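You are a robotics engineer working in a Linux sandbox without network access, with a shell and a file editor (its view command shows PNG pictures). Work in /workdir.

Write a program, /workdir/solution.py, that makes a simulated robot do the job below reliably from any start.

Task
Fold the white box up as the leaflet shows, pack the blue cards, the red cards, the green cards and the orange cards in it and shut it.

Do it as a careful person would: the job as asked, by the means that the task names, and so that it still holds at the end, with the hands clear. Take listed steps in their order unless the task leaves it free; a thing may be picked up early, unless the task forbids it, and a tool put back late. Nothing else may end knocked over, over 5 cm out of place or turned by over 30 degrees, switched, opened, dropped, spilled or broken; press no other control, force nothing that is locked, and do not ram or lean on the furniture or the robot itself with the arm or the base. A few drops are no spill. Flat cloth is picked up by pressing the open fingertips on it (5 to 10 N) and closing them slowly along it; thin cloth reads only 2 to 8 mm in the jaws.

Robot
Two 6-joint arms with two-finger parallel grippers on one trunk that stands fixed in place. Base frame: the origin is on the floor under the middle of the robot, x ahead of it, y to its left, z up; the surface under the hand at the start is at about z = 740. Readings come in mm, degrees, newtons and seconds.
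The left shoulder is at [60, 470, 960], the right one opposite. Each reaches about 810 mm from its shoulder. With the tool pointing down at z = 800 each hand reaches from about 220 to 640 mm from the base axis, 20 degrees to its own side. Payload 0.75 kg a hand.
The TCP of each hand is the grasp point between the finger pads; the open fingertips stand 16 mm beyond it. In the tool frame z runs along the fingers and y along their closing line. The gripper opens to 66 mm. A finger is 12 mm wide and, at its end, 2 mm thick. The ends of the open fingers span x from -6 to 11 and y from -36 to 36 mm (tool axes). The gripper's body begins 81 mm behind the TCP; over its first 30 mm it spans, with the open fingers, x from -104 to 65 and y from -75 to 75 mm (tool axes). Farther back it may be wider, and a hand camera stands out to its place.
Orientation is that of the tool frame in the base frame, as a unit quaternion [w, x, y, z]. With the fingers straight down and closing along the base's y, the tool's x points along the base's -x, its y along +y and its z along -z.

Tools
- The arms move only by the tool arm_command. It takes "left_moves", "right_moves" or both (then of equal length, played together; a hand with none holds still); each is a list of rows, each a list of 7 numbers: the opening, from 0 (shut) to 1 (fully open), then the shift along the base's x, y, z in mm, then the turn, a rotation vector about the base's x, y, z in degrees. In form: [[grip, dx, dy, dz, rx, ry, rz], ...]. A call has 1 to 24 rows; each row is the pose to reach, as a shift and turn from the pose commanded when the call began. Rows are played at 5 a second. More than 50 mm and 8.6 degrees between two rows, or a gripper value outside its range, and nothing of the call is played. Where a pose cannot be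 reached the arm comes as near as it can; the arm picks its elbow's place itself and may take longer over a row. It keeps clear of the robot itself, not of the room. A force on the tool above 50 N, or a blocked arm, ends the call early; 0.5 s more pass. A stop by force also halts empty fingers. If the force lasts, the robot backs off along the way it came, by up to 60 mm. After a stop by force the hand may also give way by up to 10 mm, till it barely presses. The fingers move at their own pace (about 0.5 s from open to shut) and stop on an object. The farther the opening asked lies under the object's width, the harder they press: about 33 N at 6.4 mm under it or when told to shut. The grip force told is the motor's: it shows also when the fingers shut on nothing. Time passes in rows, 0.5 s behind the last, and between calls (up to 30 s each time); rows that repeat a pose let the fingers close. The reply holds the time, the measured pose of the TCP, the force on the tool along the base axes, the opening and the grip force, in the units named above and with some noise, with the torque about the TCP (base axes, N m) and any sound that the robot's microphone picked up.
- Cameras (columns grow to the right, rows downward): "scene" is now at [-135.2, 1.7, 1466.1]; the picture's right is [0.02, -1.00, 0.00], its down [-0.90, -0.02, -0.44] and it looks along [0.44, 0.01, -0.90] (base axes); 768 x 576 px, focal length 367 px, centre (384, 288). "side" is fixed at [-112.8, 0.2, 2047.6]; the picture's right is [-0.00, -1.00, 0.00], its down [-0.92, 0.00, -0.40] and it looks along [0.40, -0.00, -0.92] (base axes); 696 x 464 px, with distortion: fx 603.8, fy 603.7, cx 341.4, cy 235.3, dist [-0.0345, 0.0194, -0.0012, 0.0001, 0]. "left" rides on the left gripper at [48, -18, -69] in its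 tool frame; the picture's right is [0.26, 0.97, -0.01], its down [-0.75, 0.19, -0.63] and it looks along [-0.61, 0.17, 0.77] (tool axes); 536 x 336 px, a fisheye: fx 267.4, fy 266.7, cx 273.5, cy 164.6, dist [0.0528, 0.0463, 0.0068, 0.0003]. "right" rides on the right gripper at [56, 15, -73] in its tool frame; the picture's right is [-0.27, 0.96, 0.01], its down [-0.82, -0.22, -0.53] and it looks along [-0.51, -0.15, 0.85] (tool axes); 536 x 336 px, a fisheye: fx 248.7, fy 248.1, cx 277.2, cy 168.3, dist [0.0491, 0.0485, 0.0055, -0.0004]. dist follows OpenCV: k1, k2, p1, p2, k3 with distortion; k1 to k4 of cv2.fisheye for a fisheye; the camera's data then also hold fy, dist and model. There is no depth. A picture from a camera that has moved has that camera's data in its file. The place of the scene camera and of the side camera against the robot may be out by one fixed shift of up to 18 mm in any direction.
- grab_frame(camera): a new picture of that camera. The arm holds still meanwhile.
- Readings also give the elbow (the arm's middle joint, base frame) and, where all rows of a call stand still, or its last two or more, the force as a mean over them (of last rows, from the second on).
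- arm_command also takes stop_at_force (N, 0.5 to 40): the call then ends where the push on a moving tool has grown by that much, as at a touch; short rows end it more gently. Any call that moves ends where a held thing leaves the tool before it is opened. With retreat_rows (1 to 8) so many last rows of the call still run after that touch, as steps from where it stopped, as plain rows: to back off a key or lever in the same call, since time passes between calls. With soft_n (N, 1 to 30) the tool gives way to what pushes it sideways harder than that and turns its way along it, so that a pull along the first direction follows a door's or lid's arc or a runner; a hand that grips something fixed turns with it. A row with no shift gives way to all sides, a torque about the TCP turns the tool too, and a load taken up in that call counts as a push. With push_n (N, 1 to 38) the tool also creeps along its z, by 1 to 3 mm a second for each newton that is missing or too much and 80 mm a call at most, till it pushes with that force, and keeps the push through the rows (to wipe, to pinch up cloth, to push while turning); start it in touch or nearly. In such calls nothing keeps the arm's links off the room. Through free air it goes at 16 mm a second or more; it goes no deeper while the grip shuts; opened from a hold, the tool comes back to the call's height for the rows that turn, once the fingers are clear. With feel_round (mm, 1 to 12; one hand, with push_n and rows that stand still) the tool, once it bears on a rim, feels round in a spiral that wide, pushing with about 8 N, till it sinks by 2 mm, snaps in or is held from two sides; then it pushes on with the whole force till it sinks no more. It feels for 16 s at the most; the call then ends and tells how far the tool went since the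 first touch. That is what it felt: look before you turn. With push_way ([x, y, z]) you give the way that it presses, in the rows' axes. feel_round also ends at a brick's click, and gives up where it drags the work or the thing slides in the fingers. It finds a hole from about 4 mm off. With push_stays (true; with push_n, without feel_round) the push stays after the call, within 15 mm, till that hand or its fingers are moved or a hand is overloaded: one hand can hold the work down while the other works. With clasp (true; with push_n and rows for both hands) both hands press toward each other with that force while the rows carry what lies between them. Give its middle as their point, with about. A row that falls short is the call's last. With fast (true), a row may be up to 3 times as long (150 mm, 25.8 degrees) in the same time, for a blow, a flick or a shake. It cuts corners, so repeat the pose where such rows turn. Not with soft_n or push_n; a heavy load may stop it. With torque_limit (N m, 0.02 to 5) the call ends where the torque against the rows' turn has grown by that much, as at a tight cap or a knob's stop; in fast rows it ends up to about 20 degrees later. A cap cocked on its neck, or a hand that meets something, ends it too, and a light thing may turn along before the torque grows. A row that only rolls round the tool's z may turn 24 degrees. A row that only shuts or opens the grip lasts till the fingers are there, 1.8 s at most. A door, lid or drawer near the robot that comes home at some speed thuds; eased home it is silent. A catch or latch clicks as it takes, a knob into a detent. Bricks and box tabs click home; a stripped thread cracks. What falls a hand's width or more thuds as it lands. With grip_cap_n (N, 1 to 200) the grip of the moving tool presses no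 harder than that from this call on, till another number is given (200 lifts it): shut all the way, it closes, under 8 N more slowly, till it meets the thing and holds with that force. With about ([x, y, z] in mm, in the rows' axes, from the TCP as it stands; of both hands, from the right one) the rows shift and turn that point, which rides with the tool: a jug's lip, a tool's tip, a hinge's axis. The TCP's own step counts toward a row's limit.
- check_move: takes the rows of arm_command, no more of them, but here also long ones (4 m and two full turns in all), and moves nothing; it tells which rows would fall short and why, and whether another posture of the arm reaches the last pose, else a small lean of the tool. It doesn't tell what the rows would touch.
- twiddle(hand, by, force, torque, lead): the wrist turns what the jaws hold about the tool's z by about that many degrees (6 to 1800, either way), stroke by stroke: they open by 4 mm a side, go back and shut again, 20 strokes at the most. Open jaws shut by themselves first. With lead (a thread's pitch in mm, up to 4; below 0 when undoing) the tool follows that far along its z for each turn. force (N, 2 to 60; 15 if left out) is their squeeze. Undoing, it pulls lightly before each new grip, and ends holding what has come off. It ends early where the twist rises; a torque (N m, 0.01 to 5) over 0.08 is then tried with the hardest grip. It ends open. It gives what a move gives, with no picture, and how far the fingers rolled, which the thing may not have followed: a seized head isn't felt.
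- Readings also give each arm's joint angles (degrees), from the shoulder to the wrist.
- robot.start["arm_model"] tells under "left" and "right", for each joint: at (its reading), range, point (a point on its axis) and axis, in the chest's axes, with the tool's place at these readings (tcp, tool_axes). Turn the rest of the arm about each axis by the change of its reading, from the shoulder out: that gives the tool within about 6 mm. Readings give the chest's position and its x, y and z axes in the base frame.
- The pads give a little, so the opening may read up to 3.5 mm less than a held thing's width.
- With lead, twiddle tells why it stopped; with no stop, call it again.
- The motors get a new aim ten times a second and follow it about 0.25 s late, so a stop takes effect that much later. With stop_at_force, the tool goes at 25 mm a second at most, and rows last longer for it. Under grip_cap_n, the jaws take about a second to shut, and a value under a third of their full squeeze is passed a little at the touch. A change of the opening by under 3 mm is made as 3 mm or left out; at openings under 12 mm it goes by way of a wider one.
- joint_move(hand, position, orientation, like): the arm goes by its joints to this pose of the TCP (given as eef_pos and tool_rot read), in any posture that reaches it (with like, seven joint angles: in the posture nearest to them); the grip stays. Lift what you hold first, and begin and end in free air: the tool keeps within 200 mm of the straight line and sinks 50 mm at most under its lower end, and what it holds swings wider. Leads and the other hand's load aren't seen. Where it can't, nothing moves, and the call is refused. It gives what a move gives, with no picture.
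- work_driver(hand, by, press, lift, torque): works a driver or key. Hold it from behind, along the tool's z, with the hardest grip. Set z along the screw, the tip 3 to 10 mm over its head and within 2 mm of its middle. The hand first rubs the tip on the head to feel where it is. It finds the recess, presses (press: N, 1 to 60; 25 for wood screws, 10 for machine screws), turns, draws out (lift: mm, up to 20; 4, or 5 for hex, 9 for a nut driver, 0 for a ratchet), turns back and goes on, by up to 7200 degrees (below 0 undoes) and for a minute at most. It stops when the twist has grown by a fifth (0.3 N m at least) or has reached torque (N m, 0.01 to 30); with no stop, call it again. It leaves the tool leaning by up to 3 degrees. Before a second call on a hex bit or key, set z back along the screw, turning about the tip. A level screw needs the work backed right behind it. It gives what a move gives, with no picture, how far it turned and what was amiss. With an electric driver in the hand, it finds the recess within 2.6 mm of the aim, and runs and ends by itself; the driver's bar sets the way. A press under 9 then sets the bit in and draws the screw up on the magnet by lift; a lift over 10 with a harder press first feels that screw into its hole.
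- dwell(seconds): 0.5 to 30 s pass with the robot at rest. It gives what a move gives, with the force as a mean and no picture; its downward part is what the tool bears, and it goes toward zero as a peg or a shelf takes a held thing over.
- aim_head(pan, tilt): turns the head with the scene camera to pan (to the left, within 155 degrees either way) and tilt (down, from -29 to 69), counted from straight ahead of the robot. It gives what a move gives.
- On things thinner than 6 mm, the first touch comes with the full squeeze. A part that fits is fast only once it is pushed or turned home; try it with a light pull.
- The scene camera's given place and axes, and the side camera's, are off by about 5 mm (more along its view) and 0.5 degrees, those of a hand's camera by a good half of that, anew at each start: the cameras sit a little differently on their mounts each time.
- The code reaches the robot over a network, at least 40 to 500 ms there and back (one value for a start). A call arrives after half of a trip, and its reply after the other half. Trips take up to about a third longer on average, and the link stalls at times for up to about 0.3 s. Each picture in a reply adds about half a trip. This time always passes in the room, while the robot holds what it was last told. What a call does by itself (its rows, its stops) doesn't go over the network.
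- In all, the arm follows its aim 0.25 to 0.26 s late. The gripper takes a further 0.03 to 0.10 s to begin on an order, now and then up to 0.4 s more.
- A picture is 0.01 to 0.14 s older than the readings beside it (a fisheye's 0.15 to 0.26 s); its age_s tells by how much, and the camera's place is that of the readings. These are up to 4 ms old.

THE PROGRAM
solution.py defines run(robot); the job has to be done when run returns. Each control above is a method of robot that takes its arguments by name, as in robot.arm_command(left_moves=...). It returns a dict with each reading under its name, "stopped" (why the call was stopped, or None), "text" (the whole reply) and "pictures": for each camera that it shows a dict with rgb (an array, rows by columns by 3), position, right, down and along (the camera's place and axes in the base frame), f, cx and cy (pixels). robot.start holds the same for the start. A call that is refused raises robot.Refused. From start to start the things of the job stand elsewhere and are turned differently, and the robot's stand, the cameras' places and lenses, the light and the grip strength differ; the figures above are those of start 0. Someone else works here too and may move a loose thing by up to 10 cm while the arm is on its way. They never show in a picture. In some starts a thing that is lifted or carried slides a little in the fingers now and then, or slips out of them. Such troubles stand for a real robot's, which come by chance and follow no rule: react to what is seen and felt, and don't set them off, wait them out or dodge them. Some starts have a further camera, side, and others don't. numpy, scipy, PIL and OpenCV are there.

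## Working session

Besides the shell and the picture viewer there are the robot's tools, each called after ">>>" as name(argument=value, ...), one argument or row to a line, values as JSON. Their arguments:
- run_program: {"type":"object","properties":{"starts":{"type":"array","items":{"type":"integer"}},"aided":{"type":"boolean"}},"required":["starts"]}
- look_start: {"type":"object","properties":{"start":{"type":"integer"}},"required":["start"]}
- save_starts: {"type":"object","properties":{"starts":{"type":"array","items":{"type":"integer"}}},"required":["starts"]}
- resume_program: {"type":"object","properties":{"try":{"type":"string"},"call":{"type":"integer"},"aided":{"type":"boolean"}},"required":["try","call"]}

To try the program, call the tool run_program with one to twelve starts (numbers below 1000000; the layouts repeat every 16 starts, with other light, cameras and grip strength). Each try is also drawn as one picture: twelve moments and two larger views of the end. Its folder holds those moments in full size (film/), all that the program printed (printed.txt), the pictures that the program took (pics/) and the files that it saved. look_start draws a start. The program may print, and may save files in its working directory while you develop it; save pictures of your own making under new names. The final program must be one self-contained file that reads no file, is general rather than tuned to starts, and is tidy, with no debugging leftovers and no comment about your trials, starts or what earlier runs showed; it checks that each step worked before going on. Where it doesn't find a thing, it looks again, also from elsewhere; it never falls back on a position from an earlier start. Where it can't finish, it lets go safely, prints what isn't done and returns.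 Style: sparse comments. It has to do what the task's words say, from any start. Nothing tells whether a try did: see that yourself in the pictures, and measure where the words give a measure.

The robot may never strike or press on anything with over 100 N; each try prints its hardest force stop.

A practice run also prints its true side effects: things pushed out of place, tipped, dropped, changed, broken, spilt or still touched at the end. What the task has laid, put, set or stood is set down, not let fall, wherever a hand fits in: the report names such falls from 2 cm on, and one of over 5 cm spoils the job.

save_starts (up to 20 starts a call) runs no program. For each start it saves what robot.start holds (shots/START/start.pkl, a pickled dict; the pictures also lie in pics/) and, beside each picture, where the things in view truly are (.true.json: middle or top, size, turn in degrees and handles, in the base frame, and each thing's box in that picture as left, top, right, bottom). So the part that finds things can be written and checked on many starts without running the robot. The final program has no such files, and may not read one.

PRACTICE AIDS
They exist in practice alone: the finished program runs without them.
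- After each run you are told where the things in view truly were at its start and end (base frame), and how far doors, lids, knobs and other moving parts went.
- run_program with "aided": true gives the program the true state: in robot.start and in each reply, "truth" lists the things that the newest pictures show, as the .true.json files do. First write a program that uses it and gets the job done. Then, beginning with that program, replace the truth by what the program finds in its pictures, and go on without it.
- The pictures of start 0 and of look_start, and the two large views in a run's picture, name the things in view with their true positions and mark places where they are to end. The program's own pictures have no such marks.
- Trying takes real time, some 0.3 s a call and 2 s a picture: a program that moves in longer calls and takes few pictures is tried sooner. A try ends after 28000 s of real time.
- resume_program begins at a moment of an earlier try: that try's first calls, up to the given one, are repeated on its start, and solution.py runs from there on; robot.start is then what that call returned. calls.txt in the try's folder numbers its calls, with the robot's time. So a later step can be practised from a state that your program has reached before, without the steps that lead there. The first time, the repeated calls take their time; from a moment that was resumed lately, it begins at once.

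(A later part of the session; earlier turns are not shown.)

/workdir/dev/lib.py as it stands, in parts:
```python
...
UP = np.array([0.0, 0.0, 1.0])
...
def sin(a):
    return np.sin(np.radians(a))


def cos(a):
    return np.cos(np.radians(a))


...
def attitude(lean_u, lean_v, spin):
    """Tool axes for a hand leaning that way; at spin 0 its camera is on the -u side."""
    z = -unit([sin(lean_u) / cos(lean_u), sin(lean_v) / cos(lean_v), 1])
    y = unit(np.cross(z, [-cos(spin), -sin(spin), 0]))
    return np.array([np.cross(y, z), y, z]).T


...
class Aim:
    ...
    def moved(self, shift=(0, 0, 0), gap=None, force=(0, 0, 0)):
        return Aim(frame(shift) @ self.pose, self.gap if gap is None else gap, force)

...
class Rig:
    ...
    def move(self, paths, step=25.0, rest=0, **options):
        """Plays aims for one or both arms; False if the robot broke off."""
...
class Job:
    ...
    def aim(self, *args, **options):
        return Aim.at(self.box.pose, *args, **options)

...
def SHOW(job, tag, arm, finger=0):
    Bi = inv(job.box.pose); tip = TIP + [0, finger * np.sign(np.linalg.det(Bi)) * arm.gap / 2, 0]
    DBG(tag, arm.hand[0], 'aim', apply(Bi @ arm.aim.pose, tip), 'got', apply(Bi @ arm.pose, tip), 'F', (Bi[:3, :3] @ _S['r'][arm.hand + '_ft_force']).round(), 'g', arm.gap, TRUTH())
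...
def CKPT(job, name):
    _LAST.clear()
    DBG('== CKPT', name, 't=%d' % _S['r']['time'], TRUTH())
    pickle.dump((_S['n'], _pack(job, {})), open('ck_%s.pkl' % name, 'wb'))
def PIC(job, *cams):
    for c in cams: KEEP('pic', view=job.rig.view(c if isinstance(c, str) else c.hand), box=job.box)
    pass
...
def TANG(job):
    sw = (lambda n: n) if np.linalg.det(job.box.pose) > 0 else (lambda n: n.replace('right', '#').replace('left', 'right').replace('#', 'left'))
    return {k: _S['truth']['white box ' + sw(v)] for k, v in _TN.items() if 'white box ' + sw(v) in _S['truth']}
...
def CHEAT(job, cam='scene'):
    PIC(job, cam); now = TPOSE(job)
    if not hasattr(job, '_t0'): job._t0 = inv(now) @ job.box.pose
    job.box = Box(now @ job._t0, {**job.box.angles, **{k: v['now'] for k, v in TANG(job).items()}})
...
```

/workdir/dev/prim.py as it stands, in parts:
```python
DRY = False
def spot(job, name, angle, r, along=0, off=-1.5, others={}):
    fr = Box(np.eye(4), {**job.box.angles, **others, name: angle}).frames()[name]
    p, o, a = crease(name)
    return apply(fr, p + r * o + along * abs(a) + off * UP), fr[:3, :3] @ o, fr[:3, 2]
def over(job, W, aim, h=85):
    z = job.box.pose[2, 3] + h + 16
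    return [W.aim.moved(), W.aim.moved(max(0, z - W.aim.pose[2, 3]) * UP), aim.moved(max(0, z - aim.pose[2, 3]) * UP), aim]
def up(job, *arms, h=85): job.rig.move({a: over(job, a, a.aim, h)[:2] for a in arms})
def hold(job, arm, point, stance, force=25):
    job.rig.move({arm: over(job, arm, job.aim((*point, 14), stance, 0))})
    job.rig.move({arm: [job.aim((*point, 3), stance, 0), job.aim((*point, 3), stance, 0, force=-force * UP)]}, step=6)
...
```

```bash
cd /workdir && ./lg && ./m . 4 380 150-250
```

```text
runs/022_start0 23:05
177 jam r aim [ -0.  -49.7  60.4] got [  1.1 -46.4  59.7] F [ 0. -2. 11.] g 0.0 | T [417, -83, 742] y-3 t0 front=99 inner=8 Lbe=91 Lfe=132 Lside=73 Rbe=92 Rfe=132 Rside=73 top=57
181 far in l aim [111.7  55.1  35.7] got [121.1  53.   58.5] F [10. -5.  5.] g 19.2 | T [415, -83, 742] y-3 t0 front=97 Lfe=137 Lside=77 Rbe=116 Rfe=144 Rside=80 top=65
183 far off l aim [129.5  55.2  37.6] got [140.8  48.5  74.4] F [-7.  5. 17.] g 48.9 | T [411, -82, 742] y-1 t0 Rfe=138 Rside=78 top=67
185 == CKPT nearopen t=299 | T [411, -82, 742] y-1 t0 front=97 inner=9 Lbe=91 Lfe=139 Lside=78 Rbe=87 Rfe=139 Rside=78 top=67
187 near in l aim [-106.5   30.     9.9] got [-111.9   26.    16.7] F [-10.  12.   9.] g 2.7 | T [415, -84, 742] y-3 t0 front=94 Lfe=148 Lside=84 top=70
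187 F r aim [ -0.  -49.7  60.4] got [ -2.2 -48.   55.7] F [-0. -3. 10.] g 0.0 | T [415, -84, 742] y-3 t0 
190 eased r aim [  0.  -49.9  60.3] got [ -2.7 -40.6  71.9] F [1. 2. 6.] g 44.4 | T [415, -86, 742] y-3 t0 front=58 inner=12 Lfe=88 Lside=90 Rfe=115 Rside=83 top=98
190 == CKPT eased t=304 | T [415, -86, 742] y-3 t0 front=58 inner=12 Lbe=91 Lfe=88 Lside=90 Rbe=87 Rfe=115 Rside=83 top=98
192 roll90 r aim [  0.  -45.4  52.3] got [  0.9 -36.2  71.7] F [-14. -10.  25.] g 44.1 | T [418, -85, 742] y-3 t0 front=62 Lfe=101 Rfe=123 Rside=85
194 roll105 r aim [ -0.  -44.9  44.1] got [  1.6 -34.3  69.6] F [-16. -11.  31.] g 44.1 | T [418, -85, 742] y-3 t0 Lfe=112 Rfe=129
196 roll120 r aim [ -0.  -48.   35.8] got [  3.2 -36.1  64.5] F [-11.  -7.  37.] g 38.1 | T [420, -83, 742] y-3 t0 front=65 Lfe=126 Rfe=136
198 roll135 r aim [ -0.  -53.4  28.6] got [  3.9 -41.5  57.9] F [-12.  -7.  33.] g 30.3 | T [420, -83, 742] y-3 t0 Lfe=128 Rfe=138
200 roll150 r aim [ -0.  -58.8  23.2] got [  4.4 -44.8  55.2] F [-12.  -6.  33.] g 26.1 | T [420, -83, 742] y-3 t0 
202 roll165 r aim [ -0.  -66.3  19.5] got [  5.5 -51.7  53.1] F [-12.  -8.  33.] g 18.0 | T [421, -82, 742] y-2 t0 Lfe=133 Rfe=140 Rside=86
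204 roll180 r aim [ -0.  -78.5  18. ] got [  8.5 -65.8  50.9] F [-11. -10.  32.] g 0.0 | T [423, -80, 742] y-2 t0 front=68 Lfe=144 Rfe=150 top=96
206 open r aim [ -0.  -64.4  18. ] got [ 10.1 -50.7  51.7] F [-7. -7. 31.] g 28.2 | T [424, -80, 742] y-1 t0 Lfe=143 Rfe=152
209 == CKPT front t=322 | T [417, -79, 742] y-3 t0 front=56 inner=5 Lbe=91 Lfe=93 Lside=69 Rbe=87 Rfe=92 Rside=68 top=57
```

View /workdir/pics/a.png

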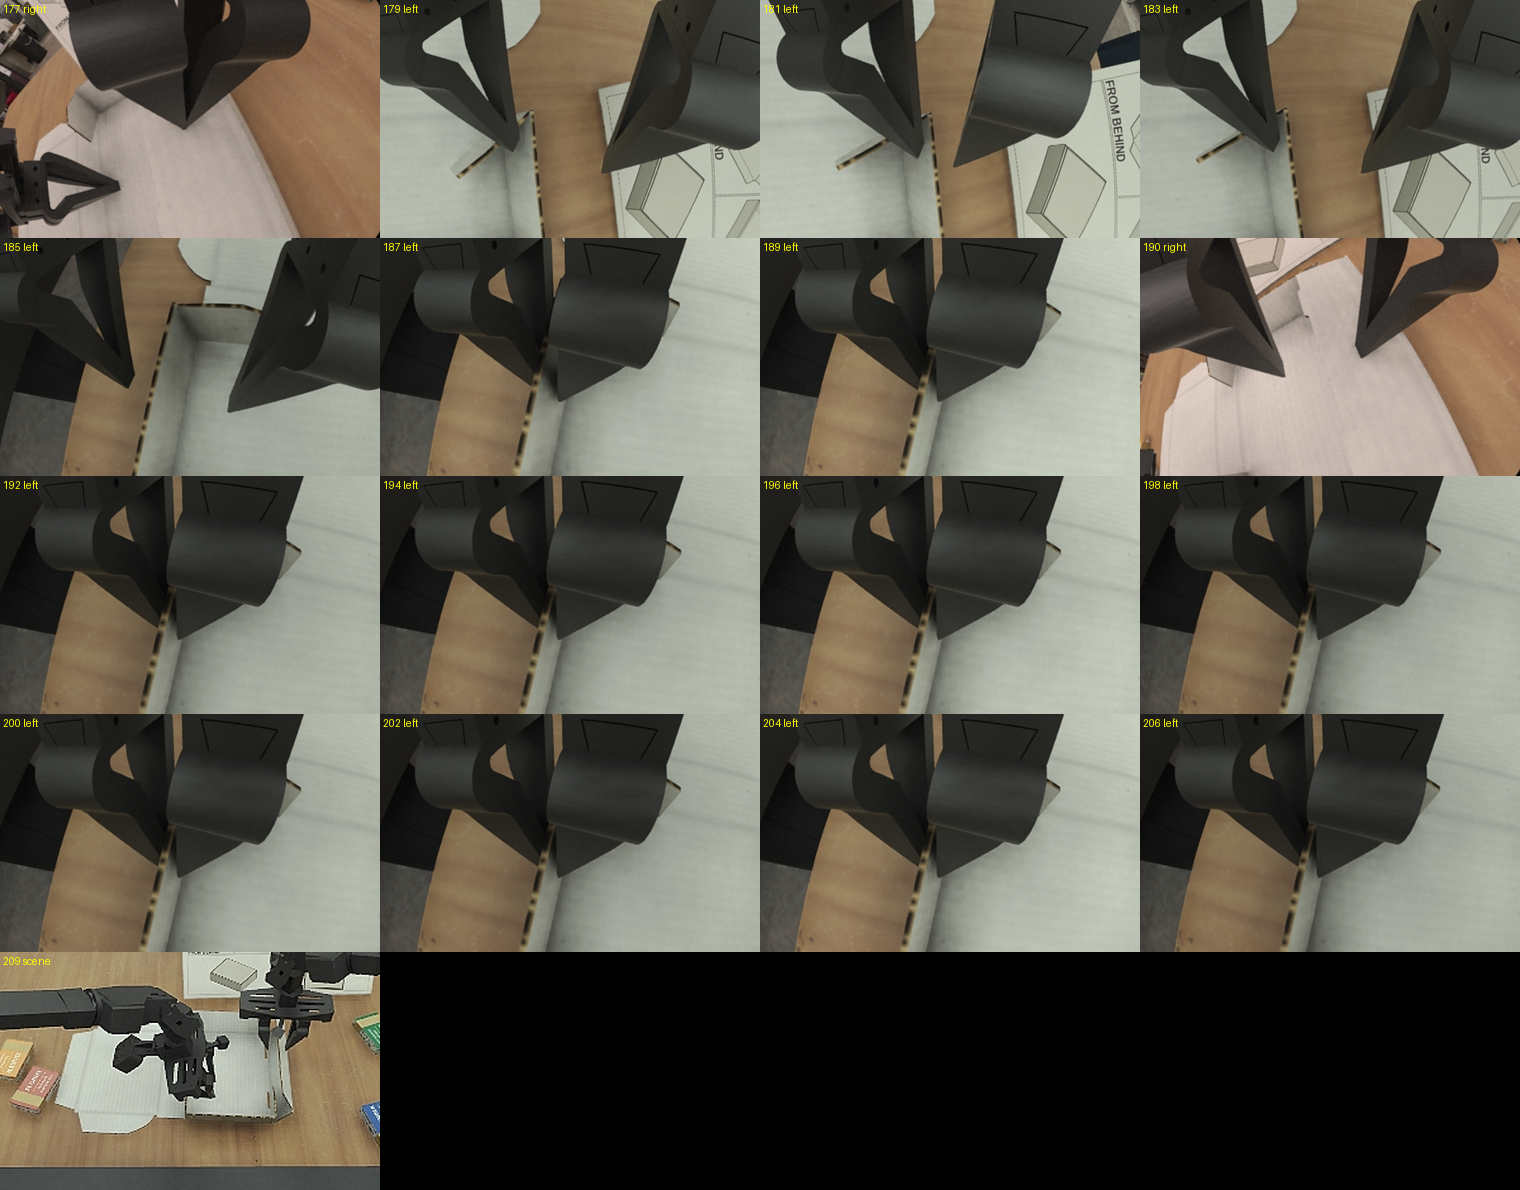

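```bash
cd /workdir
cat > dev/e11.py <<'E'
def main(job, resumed):
    rig = job.rig; L, F = job.lid_arm, job.front_arm
    ws = (0, -10, 0); f = -1; o = np.array([0, -1., 0]); p = 183 * o
    at = lambda q, F=(0, 0, 0), gap=64, ws=ws: job.aim(q, ws, gap, f, F)
    if resumed == 'broke':
        def arc(a, k=1):
            q, r, t = spot(job, 'inner', max(0, a - 95), np.interp(a, (60, 90), (45, 32)), others=dict(top=min(a, 95)))
            T = k * np.interp(a, (0, 95, 115, 140), (1, 4, 8, 5))
            return at(q - np.interp(a, (60, 90), (12, 0)) * UP, T * t - 3 * r * (a < 50), np.interp(a, (50, 135), (64, 16)))
        rig.move({F: [arc(a) for a in range(20, 121, 10)]}, step=6); SHOW(job, 'up', F, f)
        rig.move({F: [arc(a) for a in range(130, 181, 10)]}, step=6); SHOW(job, 'over', F, f); PIC(job, F)
        rig.move({F: [arc(a, 0) for a in range(170, 79, -10)]}, step=8); SHOW(job, 'back', F, f); PIC(job, F); CKPT(job, 'pre')
        def g(a, l, T, gap=0):
            q, r, t = spot(job, 'front', a, 49.3, off=0)
            return job.aim(q + 28 * np.array([0, sin(l), cos(l)]), (0, l, 0), gap, 0, T * t)
        rig.move({F: over(job, F, g(0, 0, 0, 60), 65)}); PIC(job, F)
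        rig.move({F: [g(0, 0, 0)]}, rest=3); SHOW(job, 'grip', F)
        rig.move({F: [g(a, a * .12, np.interp(a, (0, 15, 35), (0, 6, 2.5))) for a in (10, 20, 30, 50, 70, 90, 105)]}, step=5); PIC(job, F); SHOW(job, 'raised', F)
        rig.move({F: [g(a, a * .12, 0) for a in (90, 75, 60)]}, step=8)
        rig.move({F: [job.aim((0, -105, 72), (0, 0, 0), 64, -1)]}, rest=2); SHOW(job, 'opened', F); up(job, F, h=110); PIC(job, F, 'scene'); CKPT(job, 'free')
E
./build e11 020:broke && ./dry
```

```text
resume runs/020_start0 call 151
dry ok: 9 moves, 22 s
```

>>> resume_program(
  try="020_start0",
  call=151,
  aided=true,
)

```text
start 0: the program ran to its end; ended at 283 s after 15 calls; force stops 0; side effects: cardbox is still touched; picture: runs/023_start0/film.png
truly, at the start (base frame, mm): white box middle [396.0, -119.0, 742.0], turned -13.0 degrees; blue cards middle [296.0, -354.0, 750.0], turned 15.0 degrees; white box inside top [396.0, -117.0, 743.0], turned -13.0 degrees; red cards middle [373.0, 264.0, 750.0], turned -36.0 degrees; green cards middle [515.0, -391.0, 750.0], turned -160.0 degrees; orange cards middle [445.0, 348.0, 750.0], turned 169.0 degrees; white box right front ear middle [498.0, -254.0, 742.0], turned to -0.0 degrees (shut 90.0, open 0.0); white box wall top middle [365.0, -250.0, 742.0], turned to -0.0 degrees (shut 90.0, open 0.0); white box inner wall middle [358.0, -276.0, 742.0], turned to -0.0 degrees (shut 90.0, open 0.0); white box front wall middle [371.0, -222.0, 742.0], turned to -0.0 degrees (shut 90.0, open 0.0); white box left lid wing middle [327.0, 114.0, 742.0], turned to 0.0 degrees (shut 90.0, open 0.0); white box left back ear middle [293.0, 14.0, 742.0], turned to 0.0 degrees (shut 90.0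, open 0.0); white box right side middle [523.0, -149.0, 742.0], turned to 0.0 degrees (shut 90.0, open 0.0); white box lid middle [444.0, 83.0, 742.0], turned to 0.0 degrees (shut 90.0, open 0.0); white box back wall middle [420.0, -16.0, 742.0], turned to -0.0 degrees (shut 90.0, open 0.0); white box lid flap middle [466.0, 177.0, 742.0], turned to 0.0 degrees (shut 90.0, open 0.0)
truly, at the end (base frame, mm): white box middle [418.0, -83.0, 742.0], turned -3.0 degrees; blue cards middle [296.0, -354.0, 750.0], turned 15.0 degrees; white box inside top [418.0, -81.0, 743.0], turned -3.0 degrees; red cards middle [374.0, 286.0, 750.0], turned -19.0 degrees; green cards middle [515.0, -391.0, 750.0], turned -160.0 degrees; orange cards middle [445.0, 348.0, 750.0], turned 169.0 degrees; white box back wall middle [424.0, 23.0, 742.0], turned to 0.0 degrees (shut 90.0, open 0.0); white box inner wall middle [412.0, -190.0, 809.0], turned to 2.8 degrees (shut 90.0, open 0.0); white box right back ear middle [514.0, -11.0, 776.0], turned to 92.1 degrees (shut 90.0, open 0.0); white box left back ear middle [330.0, 0.0, 776.0], turned to 91.1 degrees (shut 90.0, open 0.0); white box wall top middle [411.0, -196.0, 782.0], turned to 51.1 degrees (shut 90.0, open 0.0); white box front wall middle [412.0, -181.0, 760.0], turned to 48.6 degrees (shut 90.0, open 0.0); white box right front ear middle [504.0, -165.0, 777.0], turned to 92.4 degrees (shut 90.0, open 0.0); white box left front ear middle [323.0, -155.0, 777.0], turned to 92.5 degrees (shut 90.0, open 0.0); white box right side middle [535.0, -89.0, 764.0], turned to 64.3 degrees (shut 90.0, open 0.0); white box left side middle [301.0, -76.0, 764.0], turned to 64.5 degrees (shut 90.0, open 0.0)
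truly, parts that move: white box right front ear turns from 90 (shut) to 0 (open) degrees: -0 at the start, -0 to 112.7 on the way, 92.4 at the end; white box wall top turns from 90 (shut) to 0 (open) degrees: -0 at the start, -0 to 154.3 on the way, 51.1 at the end; white box inner wall turns from 90 (shut) to 0 (open) degrees: -0 at the start, -3.4 to 14.5 on the way, 2.8 at the end; white box front wall turns from 90 (shut) to 0 (open) degrees: -0 at the start, -0 to 98.6 on the way, 48.6 at the end; white box left lid wing turns from 90 (shut) to 0 (open) degrees: 0 at the start, 0 to 0 on the way, 0 at the end; white box left back ear turns from 90 (shut) to 0 (open) degrees: 0 at the start, 0 to 91.1 on the way, 91.1 at the end; white box right side turns from 90 (shut) to 0 (open) degrees: 0 at the start, 0 to 65.2 on the way, 64.3 at the end; white box lid turns from 90 (shut) to 0 (open) degrees: 0 at the start, 0 to 0 on the way, 0 at the end
```

```bash
cd /workdir && ./lg && ./m . 3 380 150-250
```

```text
runs/023_start0 23:07
152 up r aim [  -0.  -115.8   36.6] got [   2.4 -115.3   37.6] F [-3. -8.  2.] g 25.2 | T [417, -83, 742] y-3 t0 front=6 inner=14 Lbe=91 Lfe=86 Lside=65 Rbe=92 Rfe=92 Rside=65 top=100
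153 over r aim [  0.  -99.3   9.5] got [  2.3 -97.5  11.7] F [-2. -3.  7.] g 18.3 | T [417, -83, 742] y-3 t0 front=-0 inner=12 Lfe=96 Rfe=96 top=154
155 back r aim [  -0.  -139.7   39.7] got [   1.3 -138.1   41.4] F [ 5.  5. -2.] g 47.1 | T [417, -83, 742] y-3 t0 inner=5 Lfe=92 Rfe=92 top=81
156 == CKPT pre t=269 | T [417, -83, 742] y-3 t0 inner=5 Lbe=91 Lfe=92 Lside=65 Rbe=92 Rfe=92 Rside=65 top=81
159 grip r aim [   0.  -130.8   29.5] got [  -0.4 -131.4   29.9] F [2. 1. 2.] g 1.8 | T [417, -83, 742] y-3 t0 top=84
161 raised r aim [ -0.  -62.6  76.4] got [ -0.9 -66.1  76.3] F [-10. -13.   4.] g 2.1 | T [418, -83, 742] y-3 t0 front=99 inner=-3 Lfe=113 Rfe=113 top=11
163 opened r aim [ -0. -73.  72.] got [  2.1 -74.3  74.1] F [-2. -2. -3.] g 63.9 | T [418, -83, 742] y-3 t0 front=50 inner=3 Lfe=92 Rfe=92 top=51
166 == CKPT free t=282 | T [418, -83, 742] y-3 t0 front=49 inner=3 Lbe=91 Lfe=92 Lside=64 Rbe=92 Rfe=92 Rside=64 top=51
```

View /workdir/pics/a.png

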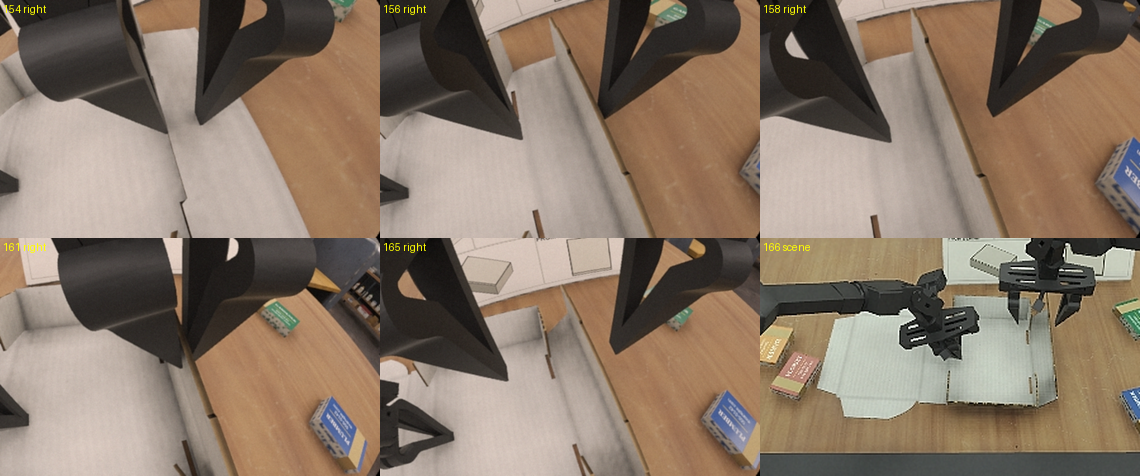

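```bash
cd /workdir
cat > dev/e12.py <<'E'
def main(job, resumed):
    rig = job.rig; L, F = job.lid_arm, job.front_arm
    CHEAT(job)
    hold(job, L, (55, 70), (0, 28, 30))
    name, ws, along = 'near side', (-3, -20, 90), 30
    f = int(np.sign(attitude(*ws)[:, 1] @ [-1, 0, 0]))
    def fw(a, T=5):
        q, r, t = spot(job, name, a, 49 if a < 80 else 36, along)
        return job.aim(q - 10 * UP * (a < 80), ws, 24, f, T * t * min(1, a / 100 + .2))
    def bw(a, T=2):
        q, r, t = spot(job, name, a, 49 if a > 100 else 36, along, 1.5)
        return job.aim(q - 10 * UP * (a > 100), ws, 24, -f, -T * t)
    rig.move({F: over(job, F, fw(55, 0))})
    now = 65
    for back, forth in ((45, 138), (25, 138), (50, 138), (20, 110)):
        rig.move({F: [bw(a) for a in np.linspace(now, back, 4)]}, step=8); SHOW(job, 'back', F, -f)
        rig.move({F: [bw(a, 0) for a in np.linspace(back, now, 4)]}, step=8); SHOW(job, ' rest', F, -f)
        rig.move({F: [fw(a) for a in np.linspace(now - 20, forth, 7)]}, step=8); SHOW(job, 'forth', F, f)
        for a in (110, 95, 80, 65, 55):
            rig.move({F: [fw(a, 0)]}, step=8); SHOW(job, ' rest', F, f)
            now = 90 if DRY else TANG(job)[name]['now']
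            if now > a + 12: break
E
./build e12 016:sides && ./dry
```

```text
resume runs/016_start0 call 63
11 ['r'] main:15 {'trunk': 2}
12 ['r'] main:16 {'trunk': 2}
25 ['r'] main:15 {'trunk': 1}
26 ['r'] main:16 {'trunk': 1}
dry ok: 31 moves, 52 s
```

>>> resume_program(
  try="016_start0",
  call=63,
  aided=true,
)

```text
start 0: the program ran to its end; ended at 181 s after 36 calls; force stops 0; side effects: cardbox is still touched; cardbox left side is still touched; picture: runs/024_start0/film.png
truly, at the start (base frame, mm): white box middle [396.0, -119.0, 742.0], turned -13.0 degrees; blue cards middle [296.0, -354.0, 750.0], turned 15.0 degrees; white box inside top [396.0, -117.0, 743.0], turned -13.0 degrees; red cards middle [373.0, 264.0, 750.0], turned -36.0 degrees; green cards middle [515.0, -391.0, 750.0], turned -160.0 degrees; orange cards middle [445.0, 348.0, 750.0], turned 169.0 degrees; white box right front ear middle [498.0, -254.0, 742.0], turned to -0.0 degrees (shut 90.0, open 0.0); white box wall top middle [365.0, -250.0, 742.0], turned to -0.0 degrees (shut 90.0, open 0.0); white box inner wall middle [358.0, -276.0, 742.0], turned to -0.0 degrees (shut 90.0, open 0.0); white box front wall middle [371.0, -222.0, 742.0], turned to -0.0 degrees (shut 90.0, open 0.0); white box left lid wing middle [327.0, 114.0, 742.0], turned to 0.0 degrees (shut 90.0, open 0.0); white box left back ear middle [293.0, 14.0, 742.0], turned to 0.0 degrees (shut 90.0, open 0.0); white box right side middle [523.0, -149.0, 742.0], turned to 0.0 degrees (shut 90.0, open 0.0); white box lid middle [444.0, 83.0, 742.0], turned to 0.0 degrees (shut 90.0, open 0.0); white box back wall middle [420.0, -16.0, 742.0], turned to -0.0 degrees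 (shut 90.0, open 0.0); white box lid flap middle [466.0, 177.0, 742.0], turned to 0.0 degrees (shut 90.0, open 0.0)
truly, at the end (base frame, mm): white box middle [417.0, -80.0, 742.0], turned -4.0 degrees; blue cards middle [296.0, -354.0, 750.0], turned 15.0 degrees; white box inside top [417.0, -79.0, 743.0], turned -4.0 degrees; red cards middle [374.0, 287.0, 750.0], turned -19.0 degrees; green cards middle [515.0, -391.0, 750.0], turned -160.0 degrees; orange cards middle [445.0, 348.0, 750.0], turned 169.0 degrees; white box left side middle [296.0, -72.0, 762.0], turned to 53.1 degrees (shut 90.0, open 0.0); white box right back ear middle [540.0, 17.0, 765.0], turned to -0.5 degrees (shut 90.0, open 0.0); white box back wall middle [424.0, 26.0, 742.0], turned to 0.0 degrees (shut 90.0, open 0.0); white box left back ear middle [303.0, 33.0, 761.0], turned to -1.3 degrees (shut 90.0, open 0.0); white box right side middle [533.0, -88.0, 765.0], turned to 68.1 degrees (shut 90.0, open 0.0); white box lid middle [431.0, 126.0, 742.0], turned to -0.0 degrees (shut 90.0, open 0.0); white box left front ear middle [289.0, -180.0, 761.0], turned to -1.3 degrees (shut 90.0, open 0.0); white box right lid wing middle [552.0, 122.0, 742.0], turned to 0.1 degrees (shut 90.0, open 0.0); white box left lid wing middle [311.0, 138.0, 742.0], turned to 0.1 degrees (shut 90.0, open 0.0); white box front wall middle [410.0, -186.0, 742.0], turned to -0.0 degrees (shut 90.0, open 0.0)
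truly, parts that move: white box right front ear turns from 90 (shut) to 0 (open) degrees: -0 at the start, -0.5 to -0 on the way, -0.5 at the end; white box wall top turns from 90 (shut) to 0 (open) degrees: -0 at the start, -0 to 0.1 on the way, 0.1 at the end; white box inner wall turns from 90 (shut) to 0 (open) degrees: -0 at the start, -0 to -0 on the way, -0 at the end; white box front wall turns from 90 (shut) to 0 (open) degrees: -0 at the start, -0 to -0 on the way, -0 at the end; white box left lid wing turns from 90 (shut) to 0 (open) degrees: 0 at the start, 0 to 0.1 on the way, 0.1 at the end; white box left back ear turns from 90 (shut) to 0 (open) degrees: 0 at the start, -3.7 to 0 on the way, -1.3 at the end; white box right side turns from 90 (shut) to 0 (open) degrees: 0 at the start, 0 to 68.1 on the way, 68.1 at the end; white box lid turns from 90 (shut) to 0 (open) degrees: 0 at the start, 0 to 0 on the way, -0 at the end
```

```bash
cd /workdir && ./lg | sed 's/ r aim.*| T//'
```

```text
runs/024_start0 23:09
68 back [417, -81, 742] y-3 t0 Lside=49 Rside=68
69  rest [417, -81, 742] y-3 t0 Lside=53
70 forth [417, -81, 742] y-3 t0 Lbe=-2 Lfe=-2 Lside=136
71  rest [417, -81, 742] y-3 t0 Lside=106
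72  rest [417, -81, 742] y-3 t0 Lside=92
73  rest [417, -81, 742] y-3 t0 Lside=82
74  rest [417, -81, 742] y-3 t0 Lside=73
75  rest [417, -81, 742] y-3 t0 
76 back [417, -81, 742] y-3 t0 Lside=25
77  rest [417, -81, 742] y-3 t0 Lside=50
78 forth [417, -81, 742] y-4 t0 Lbe=-4 Lfe=-4 Lside=137
79  rest [417, -81, 742] y-4 t0 Lbe=-1 Lfe=-1 Lside=112
80  rest [417, -81, 742] y-4 t0 Lside=100
81  rest [417, -81, 742] y-4 t0 Lside=87
82  rest [417, -81, 742] y-4 t0 Lside=63
83  rest [417, -81, 742] y-4 t0 Lside=56
84 back [417, -81, 742] y-4 t0 Lside=52
85  rest [417, -81, 742] y-4 t0 Lside=55
86 forth [417, -81, 742] y-4 t0 Lside=135
87  rest [417, -81, 742] y-4 t0 Lside=107
88  rest [417, -81, 742] y-4 t0 Lside=91
89  rest [417, -81, 742] y-4 t0 Lside=81
90  rest [417, -81, 742] y-4 t0 Lside=74
91  rest [417, -81, 742] y-4 t0 
92 back [417, -81, 742] y-4 t0 Lside=20
93  rest [417, -81, 742] y-4 t0 Lside=46
94 forth [417, -80, 742] y-4 t0 Lside=116
95  rest [417, -80, 742] y-4 t0 
96  rest [417, -80, 742] y-4 t0 Lside=99
97  rest [417, -80, 742] y-4 t0 Lside=85
98  rest [417, -80, 742] y-4 t0 Lside=61
99  rest [417, -80, 742] y-4 t0 Lside=53
```

```bash
cd /workdir
cat > dev/e13.py <<'E'
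def main(job, resumed):
    rig = job.rig; L, F = job.lid_arm, job.front_arm; f = 1
    def roof(a, u, gap, ws, T, dv=0, Fu=0):
        r, t = np.array([0, sin(a), cos(a)]), np.array([0, cos(a), -sin(a)])
        return job.aim(np.array([u, np.interp(a, (90, 180), (-82.5, -76)) + dv, 51]) + np.interp(a, (90, 180), (33, 28)) * r - 1.5 * t, ws, gap, f, T * t + [Fu, 0, 0])
    if resumed == 'free':
        ws = (0, 22, 90); cs = (20, -25, 90)
        rig.move({L: over(job, L, job.aim((-110, 25, 22), ws, 56)), F: [job.aim((80, -150, 125), (10, -20, 90), 64, f), job.aim((80, -135, 72), cs, 64, f)]}); PIC(job, L)
        rig.move({L: [job.aim((-106.5, 25, 10), ws, 14), job.aim((-106.5, 25, 3), ws, 8, 0, -4 * UP), job.aim((-106.5, 25, 3), ws, 0, 0, -4 * UP), job.aim((-106.5, 25, 3), ws, 0, 0, -25 * UP)]}, step=6, rest=1); PIC(job, F); SHOW(job, 'near in', L)
        CKPT(job, 'ready')
        for tag, aim in (('r0', job.aim((80, -88, 81), cs, 64, f)), ('r50', roof(50, 80, 64, cs, 1.5)), ('r68', roof(68, 80, 64, cs, 2)), ('in', roof(68, 48, 64, cs, 2, Fu=-3)), ('r88', roof(88, 48, 64, cs, 3, Fu=-3)),
                         ('sw1', roof(88, 66, 64, cs, 3)), ('sw2', roof(88, 70, 64, (10, -25, 45), 3)), ('sw3', roof(88, 55, 60, (0, -25, 0), 3)), ('sw4', roof(88, 50, 40, (0, -25, 0), 3))):
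            rig.move({F: [aim]}, step=6, rest=1); PIC(job, F); SHOW(job, tag, F, f)
        CKPT(job, 'level')
    for a, gap, lv, T in ((105, 39, -22, 8), (120, 36, -18, 9), (135, 31, -10, 7), (150, 25, -6, 5), (165, 18, -3, 3), (180, 0, 0, 0)):
        rig.move({F: [roof(a, 50, gap, (0, lv, 0), T, -4 * (a == 180))]}, step=5, rest=2); PIC(job, F); SHOW(job, 'roll%d' % a, F, f)
    rig.move({F: [F.aim.moved(gap=30)]}, rest=3); PIC(job, F); SHOW(job, 'open', F, f)
    rig.move({L: [L.aim.moved(), L.aim.moved(gap=30)]}, rest=3)
    up(job, F, L); PIC(job, 'scene'); CKPT(job, 'front')
E
./build e13 023:free && ./dry
```

```text
resume runs/023_start0 call 166
5 ['r'] main:12 {'reach': 580}
6 ['r'] main:12 {'reach': 582}
dry ok: 21 moves, 41 s
```

>>> resume_program(
  try="023_start0",
  call=166,
  aided=true,
)

```text
start 0: the program ran to its end; ended at 327 s after 40 calls; force stops 0; side effects: cardbox inner is still touched; cardbox right front ear is still touched; cardbox left side is still touched; picture: runs/025_start0/film.png
truly, at the start (base frame, mm): white box middle [396.0, -119.0, 742.0], turned -13.0 degrees; blue cards middle [296.0, -354.0, 750.0], turned 15.0 degrees; white box inside top [396.0, -117.0, 743.0], turned -13.0 degrees; red cards middle [373.0, 264.0, 750.0], turned -36.0 degrees; green cards middle [515.0, -391.0, 750.0], turned -160.0 degrees; orange cards middle [445.0, 348.0, 750.0], turned 169.0 degrees; white box right front ear middle [498.0, -254.0, 742.0], turned to -0.0 degrees (shut 90.0, open 0.0); white box wall top middle [365.0, -250.0, 742.0], turned to -0.0 degrees (shut 90.0, open 0.0); white box inner wall middle [358.0, -276.0, 742.0], turned to -0.0 degrees (shut 90.0, open 0.0); white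 box front wall middle [371.0, -222.0, 742.0], turned to -0.0 degrees (shut 90.0, open 0.0); white box left lid wing middle [327.0, 114.0, 742.0], turned to 0.0 degrees (shut 90.0, open 0.0); white box left back ear middle [293.0, 14.0, 742.0], turned to 0.0 degrees (shut 90.0, open 0.0); white box right side middle [523.0, -149.0, 742.0], turned to 0.0 degrees (shut 90.0, open 0.0); white box lid middle [444.0, 83.0, 742.0], turned to 0.0 degrees (shut 90.0, open 0.0); white box back wall middle [420.0, -16.0, 742.0], turned to -0.0 degrees (shut 90.0, open 0.0); white box lid flap middle [466.0, 177.0, 742.0], turned to 0.0 degrees (shut 90.0, open 0.0)
truly, at the end (base frame, mm): white box middle [385.0, -89.0, 807.0], turned -15.0 degrees; blue cards middle [296.0, -354.0, 750.0], turned 15.0 degrees; white box inside top [386.0, -87.0, 808.0], turned -15.0 degrees; red cards middle [374.0, 286.0, 750.0], turned -19.0 degrees; green cards middle [515.0, -391.0, 750.0], turned -160.0 degrees; orange cards middle [445.0, 348.0, 750.0], turned 169.0 degrees; white box right front ear middle [456.0, -186.0, 839.0], turned to 97.3 degrees (shut 90.0, open 0.0); white box left side middle [283.0, -64.0, 832.0], turned to 92.1 degrees (shut 90.0, open 0.0); white box left back ear middle [329.0, 5.0, 834.0], turned to 90.9 degrees (shut 90.0, open 0.0); white box right side middle [500.0, -120.0, 828.0], turned to 61.3 degrees (shut 90.0, open 0.0); white box left front ear middle [292.0, -145.0, 827.0], turned to 92.3 degrees (shut 90.0, open 0.0); white box inner wall middle [363.0, -175.0, 860.0], turned to 5.8 degrees (shut 90.0, open 0.0); white box front wall middle [361.0, -183.0, 822.0], turned to 52.9 degrees (shut 90.0, open 0.0); white box wall top middle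 [358.0, -196.0, 843.0], turned to 85.7 degrees (shut 90.0, open 0.0); white box back wall middle [412.0, 14.0, 811.0], turned to -1.5 degrees (shut 90.0, open 0.0); white box right back ear middle [496.0, -39.0, 845.0], turned to 91.8 degrees (shut 90.0, open 0.0)
truly, parts that move: white box right front ear turns from 90 (shut) to 0 (open) degrees: -0 at the start, -0 to 112.7 on the way, 97.3 at the end; white box wall top turns from 90 (shut) to 0 (open) degrees: -0 at the start, -0 to 154.3 on the way, 85.7 at the end; white box inner wall turns from 90 (shut) to 0 (open) degrees: -0 at the start, -3.4 to 14.5 on the way, 5.8 at the end; white box front wall turns from 90 (shut) to 0 (open) degrees: -0 at the start, -0 to 98.6 on the way, 52.9 at the end; white box left lid wing turns from 90 (shut) to 0 (open) degrees: 0 at the start, 0 to 0.1 on the way, 0.1 at the end; white box left back ear turns from 90 (shut) to 0 (open) degrees: 0 at the start, 0 to 91.1 on the way, 90.9 at the end; white box right side turns from 90 (shut) to 0 (open) degrees: 0 at the start, 0 to 92.1 on the way, 61.3 at the end; white box lid turns from 90 (shut) to 0 (open) degrees: 0 at the start, 0 to 0 on the way, 0 at the end
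```

```bash
cd /workdir && ./lg && ./m . 5 300 150-250
```

```text
runs/025_start0 23:13
171 near in l aim [-106.5   25.     4.9] got [-102.6   21.7   14.5] F [ 1. -1. 28.] g 1.8 | T [422, -84, 742] y-3 t0 front=48 inner=3 Lbe=91 Lfe=92 Lside=89 Rfe=92 Rside=64 top=51
171 == CKPT ready t=292 | T [422, -84, 742] y-3 t0 front=48 inner=3 Lbe=91 Lfe=92 Lside=89 Rfe=92 Rside=64 top=51
173 r0 r aim [ 80.2 -88.   82.8] got [ 81.7 -89.7  84.4] F [-9. -5.  1.] g 63.6 | T [422, -84, 742] y-3 t0 front=58 top=58
175 r50 r aim [ 80.2 -58.2  75.2] got [ 81.1 -59.5  76.6] F [-10.  -7.   1.] g 63.6 | T [422, -84, 742] y-3 t0 front=71 inner=4 Rbe=92 Rfe=95 top=69
177 r68 r aim [ 80.  -52.5  66.6] got [ 80.9 -51.7  70. ] F [-10.  -6.   3.] g 63.9 | T [422, -84, 742] y-3 t0 front=75 Rfe=107 top=75
179 in r aim [ 47.8 -52.5  66.7] got [ 52.1 -54.6  68.2] F [15.  4. -2.] g 64.5 | T [422, -84, 742] y-3 t0 front=69 inner=6 Rfe=92 Rside=92 top=82
181 r88 r aim [ 47.9 -49.6  55.6] got [ 53.2 -52.6  59.2] F [-3. -4.  5.] g 64.2 | T [422, -84, 742] y-3 t0 top=95
183 sw1 r aim [ 66.  -49.6  55.5] got [ 62.7 -47.7  56.3] F [-11.  -6.   4.] g 63.9 | T [422, -84, 742] y-3 t0 Rfe=96 Rside=89 top=97
185 sw2 r aim [ 70.  -49.6  54.5] got [ 72.4 -48.7  56.9] F [10.  6. -1.] g 63.9 | T [420, -87, 742] y-4 t0 front=66 inner=8
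187 sw3 r aim [ 55.  -49.8  53.5] got [ 89.7 -75.2  63.4] F [18. -3.  1.] g 59.4 | T [405, -103, 746] y-13 t2 front=60 inner=4 Lside=92 Rfe=92 Rside=68 top=57
189 sw4 r aim [ 50.  -49.2  53.8] got [ 90.5 -81.6  62.1] F [12. -8. -1.] g 40.8 | T [405, -103, 747] y-13 t3 front=74
189 == CKPT level t=310 | T [405, -103, 747] y-13 t3 front=74 inner=4 Lbe=91 Lfe=92 Lside=92 Rbe=92 Rfe=92 Rside=68 top=57
191 roll105 r aim [ 50.  -49.3  44.4] got [ 90.9 -83.7  48.6] F [ 9. -8.  8.] g 40.5 | T [404, -104, 742] y-14 t0 Lside=89
193 roll120 r aim [ 50.  -51.6  36.9] got [ 90.4 -88.2  43.1] F [10. -7. 11.] g 37.8 | T [404, -104, 742] y-14 t0 front=71 top=64
195 roll135 r aim [ 50.  -56.4  30.5] got [ 87.2 -94.9  31. ] F [ 9. -7.  4.] g 31.5 | T [403, -104, 742] y-14 t0 front=59 top=82
197 roll150 r aim [ 50.  -61.2  26.1] got [ 87.2 -96.6  29.7] F [ 8. -7.  4.] g 26.7 | T [403, -105, 742] y-14 t0 front=64 Rfe=95
199 roll165 r aim [ 50.  -67.1  23.6] got [  86.5 -101.8   29.2] F [ 6. -9.  3.] g 20.1 | T [403, -105, 742] y-14 t0 front=62 Rfe=108 Rside=66
201 roll180 r aim [ 50.  -73.7  23. ] got [  86.5 -111.9   28.2] F [  4. -14.   5.] g 9.6 | T [403, -105, 742] y-14 t0 front=54 Rside=64 top=84
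203 open r aim [ 50.  -62.9  23. ] got [ 85.3 -91.1  30.9] F [ 8. -7.  4.] g 31.2 | T [402, -105, 745] y-14 t2 front=51 inner=6 Lside=91 Rfe=97 Rside=61 top=90
206 == CKPT front t=326 | T [385, -89, 807] y-15 t3 back=-2 front=53 inner=6 Lbe=91 Lfe=92 Lside=92 Rbe=92 Rfe=97 Rside=61 top=86
```

View /workdir/pics/a.png

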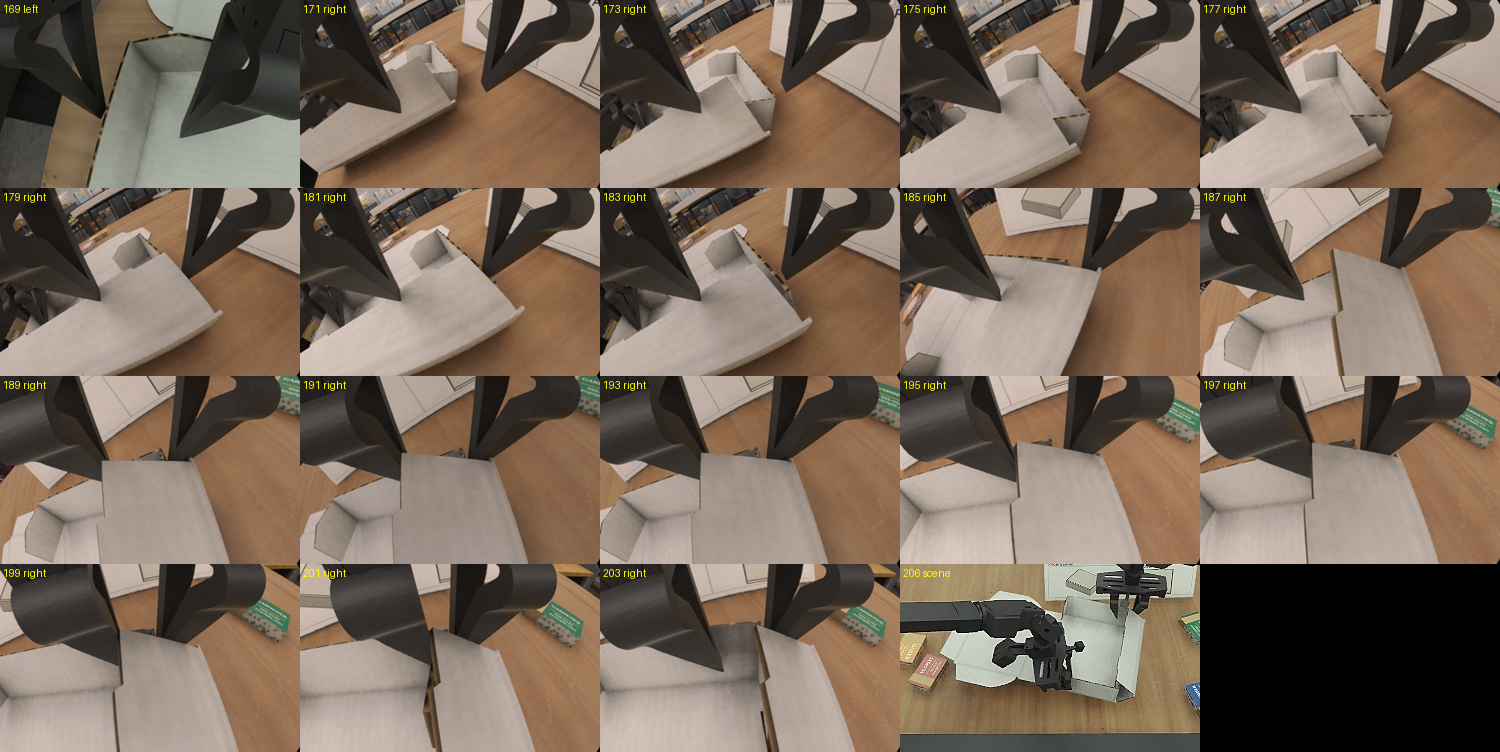

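```bash
cd /workdir && cat > dev/e13.py <<'E'
def main(job, resumed):
    rig = job.rig; L, F = job.lid_arm, job.front_arm; f = 1
    def roof(a, u, gap, ws, T, dv=0, Fu=0):
        r, t = np.array([0, sin(a), cos(a)]), np.array([0, cos(a), -sin(a)])
        return job.aim(np.array([u, np.interp(a, (90, 180), (-82.5, -76)) + dv, 51]) + np.interp(a, (90, 180), (33, 28)) * r - 1.5 * t, ws, gap, f, T * t + [Fu, 0, 0])
    if resumed == 'behind':
        ws = (0, 22, 90); cs = (20, -25, 90)
        rig.move({L: over(job, L, job.aim((-116, 25, 6), ws, 52)), F: [job.aim((80, -150, 80), (10, -20, 90), 64, f), job.aim((80, -135, 62), cs, 64, f)]}); PIC(job, L)
        rig.move({L: [job.aim((-96, 25, 3), ws, 44, -1, -4 * UP), job.aim((-103, 25, 3), ws, 8, -1, -4 * UP), job.aim((-106.5, 25, 3), ws, 0, 0, -4 * UP), job.aim((-106.5, 25, 3), ws, 0, 0, -25 * UP)]}, step=4, rest=1); PIC(job, F); SHOW(job, 'near in', L)
        CHEAT(job); CKPT(job, 'ready')
        for tag, aim in (('r0', job.aim((80, -115, 63), cs, 64, f)), ('r0', job.aim((80, -88, 74), cs, 64, f)), ('r50', roof(55, 80, 64, cs, 1.5)), ('r68', roof(68, 80, 64, cs, 2)), ('in', roof(68, 48, 64, cs, 2, 2, Fu=-2)), ('r88', roof(88, 48, 64, cs, 4, 2, Fu=-2)),
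                         ('sw1', roof(88, 70, 64, cs, 4, 2)), ('sw2', roof(88, 76, 64, (10, -25, 45), 4, 2)), ('sw3', roof(88, 65, 64, (0, -25, 0), 4)), ('sw4', roof(88, 50, 40, (0, -25, 0), 4))):
            rig.move({F: [aim]}, step=6, rest=1); PIC(job, F); SHOW(job, tag, F, f)
        CKPT(job, 'level')
    for a, gap, lv, T in ((105, 39, -22, 8), (120, 36, -18, 9), (135, 31, -10, 7), (150, 25, -6, 5), (165, 18, -3, 3), (180, 0, 0, 0)):
        rig.move({F: [roof(a, 50, gap, (0, lv, 0), T, -4 * (a == 180))]}, step=5, rest=2); PIC(job, F); SHOW(job, 'roll%d' % a, F, f)
    rig.move({F: [F.aim.moved(gap=30)]}, rest=3); PIC(job, F); SHOW(job, 'open', F, f)
    rig.move({L: [L.aim.moved(), L.aim.moved(gap=40)]}, rest=3)
    up(job, F, L); PIC(job, 'scene'); CKPT(job, 'front')
E
./build e13 021:behind && ./dry
```

```text
resume runs/021_start0 call 175
6 ['r'] main:12 {'reach': 580}
7 ['r'] main:12 {'reach': 582}
dry ok: 22 moves, 43 s
```

>>> resume_program(
  try="021_start0",
  call=175,
  aided=true,
)

```text
start 0: the program ran to its end; ended at 332 s after 43 calls; force stops 0; side effects: cardbox front is still touched; cardbox inner is still touched; picture: runs/026_start0/film.png
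truly, at the start (base frame, mm): white box middle [396.0, -119.0, 742.0], turned -13.0 degrees; blue cards middle [296.0, -354.0, 750.0], turned 15.0 degrees; white box inside top [396.0, -117.0, 743.0], turned -13.0 degrees; red cards middle [373.0, 264.0, 750.0], turned -36.0 degrees; green cards middle [515.0, -391.0, 750.0], turned -160.0 degrees; orange cards middle [445.0, 348.0, 750.0], turned 169.0 degrees; white box right front ear middle [498.0, -254.0, 742.0], turned to -0.0 degrees (shut 90.0, open 0.0); white box wall top middle [365.0, -250.0, 742.0], turned to -0.0 degrees (shut 90.0, open 0.0); white box inner wall middle [358.0, -276.0, 742.0], turned to -0.0 degrees (shut 90.0, open 0.0); white box front wall middle [371.0, -222.0, 742.0], turned to -0.0 degrees (shut 90.0, open 0.0); white box left lid wing middle [327.0, 114.0, 742.0], turned to 0.0 degrees (shut 90.0, open 0.0); white box left back ear middle [293.0, 14.0, 742.0], turned to 0.0 degrees (shut 90.0, open 0.0); white box right side middle [523.0, -149.0, 742.0], turned to 0.0 degrees (shut 90.0, open 0.0); white box lid middle [444.0, 83.0, 742.0], turned to 0.0 degrees (shut 90.0, open 0.0); white box back wall middle [420.0, -16.0, 742.0], turned to -0.0 degrees (shut 90.0, open 0.0); white box lid flap middle [466.0, 177.0, 742.0], turned to 0.0 degrees (shut 90.0, open 0.0)
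truly, at the end (base frame, mm): white box middle [409.0, -98.0, 780.0], turned -5.0 degrees; blue cards middle [296.0, -354.0, 750.0], turned 15.0 degrees; white box inside top [409.0, -96.0, 781.0], turned -5.0 degrees; red cards middle [374.0, 286.0, 750.0], turned -19.0 degrees; green cards middle [515.0, -391.0, 750.0], turned -160.0 degrees; orange cards middle [445.0, 348.0, 750.0], turned 169.0 degrees; white box right front ear middle [479.0, -178.0, 820.0], turned to 89.3 degrees (shut 90.0, open 0.0); white box wall top middle [401.0, -169.0, 843.0], turned to 80.5 degrees (shut 90.0, open 0.0); white box left side middle [302.0, -84.0, 801.0], turned to 88.5 degrees (shut 90.0, open 0.0); white box inner wall middle [403.0, -149.0, 826.0], turned to 47.7 degrees (shut 90.0, open 0.0); white box front wall middle [401.0, -175.0, 818.0], turned to 86.3 degrees (shut 90.0, open 0.0); white box left back ear middle [337.0, -7.0, 788.0], turned to 83.7 degrees (shut 90.0, open 0.0); white box right side middle [515.0, -103.0, 807.0], turned to 88.5 degrees (shut 90.0, open 0.0); white box left front ear middle [324.0, -164.0, 816.0], turned to 89.3 degrees (shut 90.0, open 0.0); white box back wall middle [419.0, 6.0, 763.0], turned to 2.7 degrees (shut 90.0, open 0.0); white box right back ear middle [495.0, -25.0, 794.0], turned to 91.8 degrees (shut 90.0, open 0.0)
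truly, parts that move: white box right front ear turns from 90 (shut) to 0 (open) degrees: -0 at the start, -0 to 112.6 on the way, 89.3 at the end; white box wall top turns from 90 (shut) to 0 (open) degrees: -0 at the start, -0 to 96.9 on the way, 80.5 at the end; white box inner wall turns from 90 (shut) to 0 (open) degrees: -0 at the start, -0 to 65.1 on the way, 47.7 at the end; white box front wall turns from 90 (shut) to 0 (open) degrees: -0 at the start, -0 to 90.6 on the way, 86.3 at the end; white box left lid wing turns from 90 (shut) to 0 (open) degrees: 0 at the start, 0 to 0.1 on the way, 0.1 at the end; white box left back ear turns from 90 (shut) to 0 (open) degrees: 0 at the start, 0 to 91.1 on the way, 83.7 at the end; white box right side turns from 90 (shut) to 0 (open) degrees: 0 at the start, 0 to 90.6 on the way, 88.5 at the end; white box lid turns from 90 (shut) to 0 (open) degrees: 0 at the start, 0 to 0 on the way, 0 at the end
```

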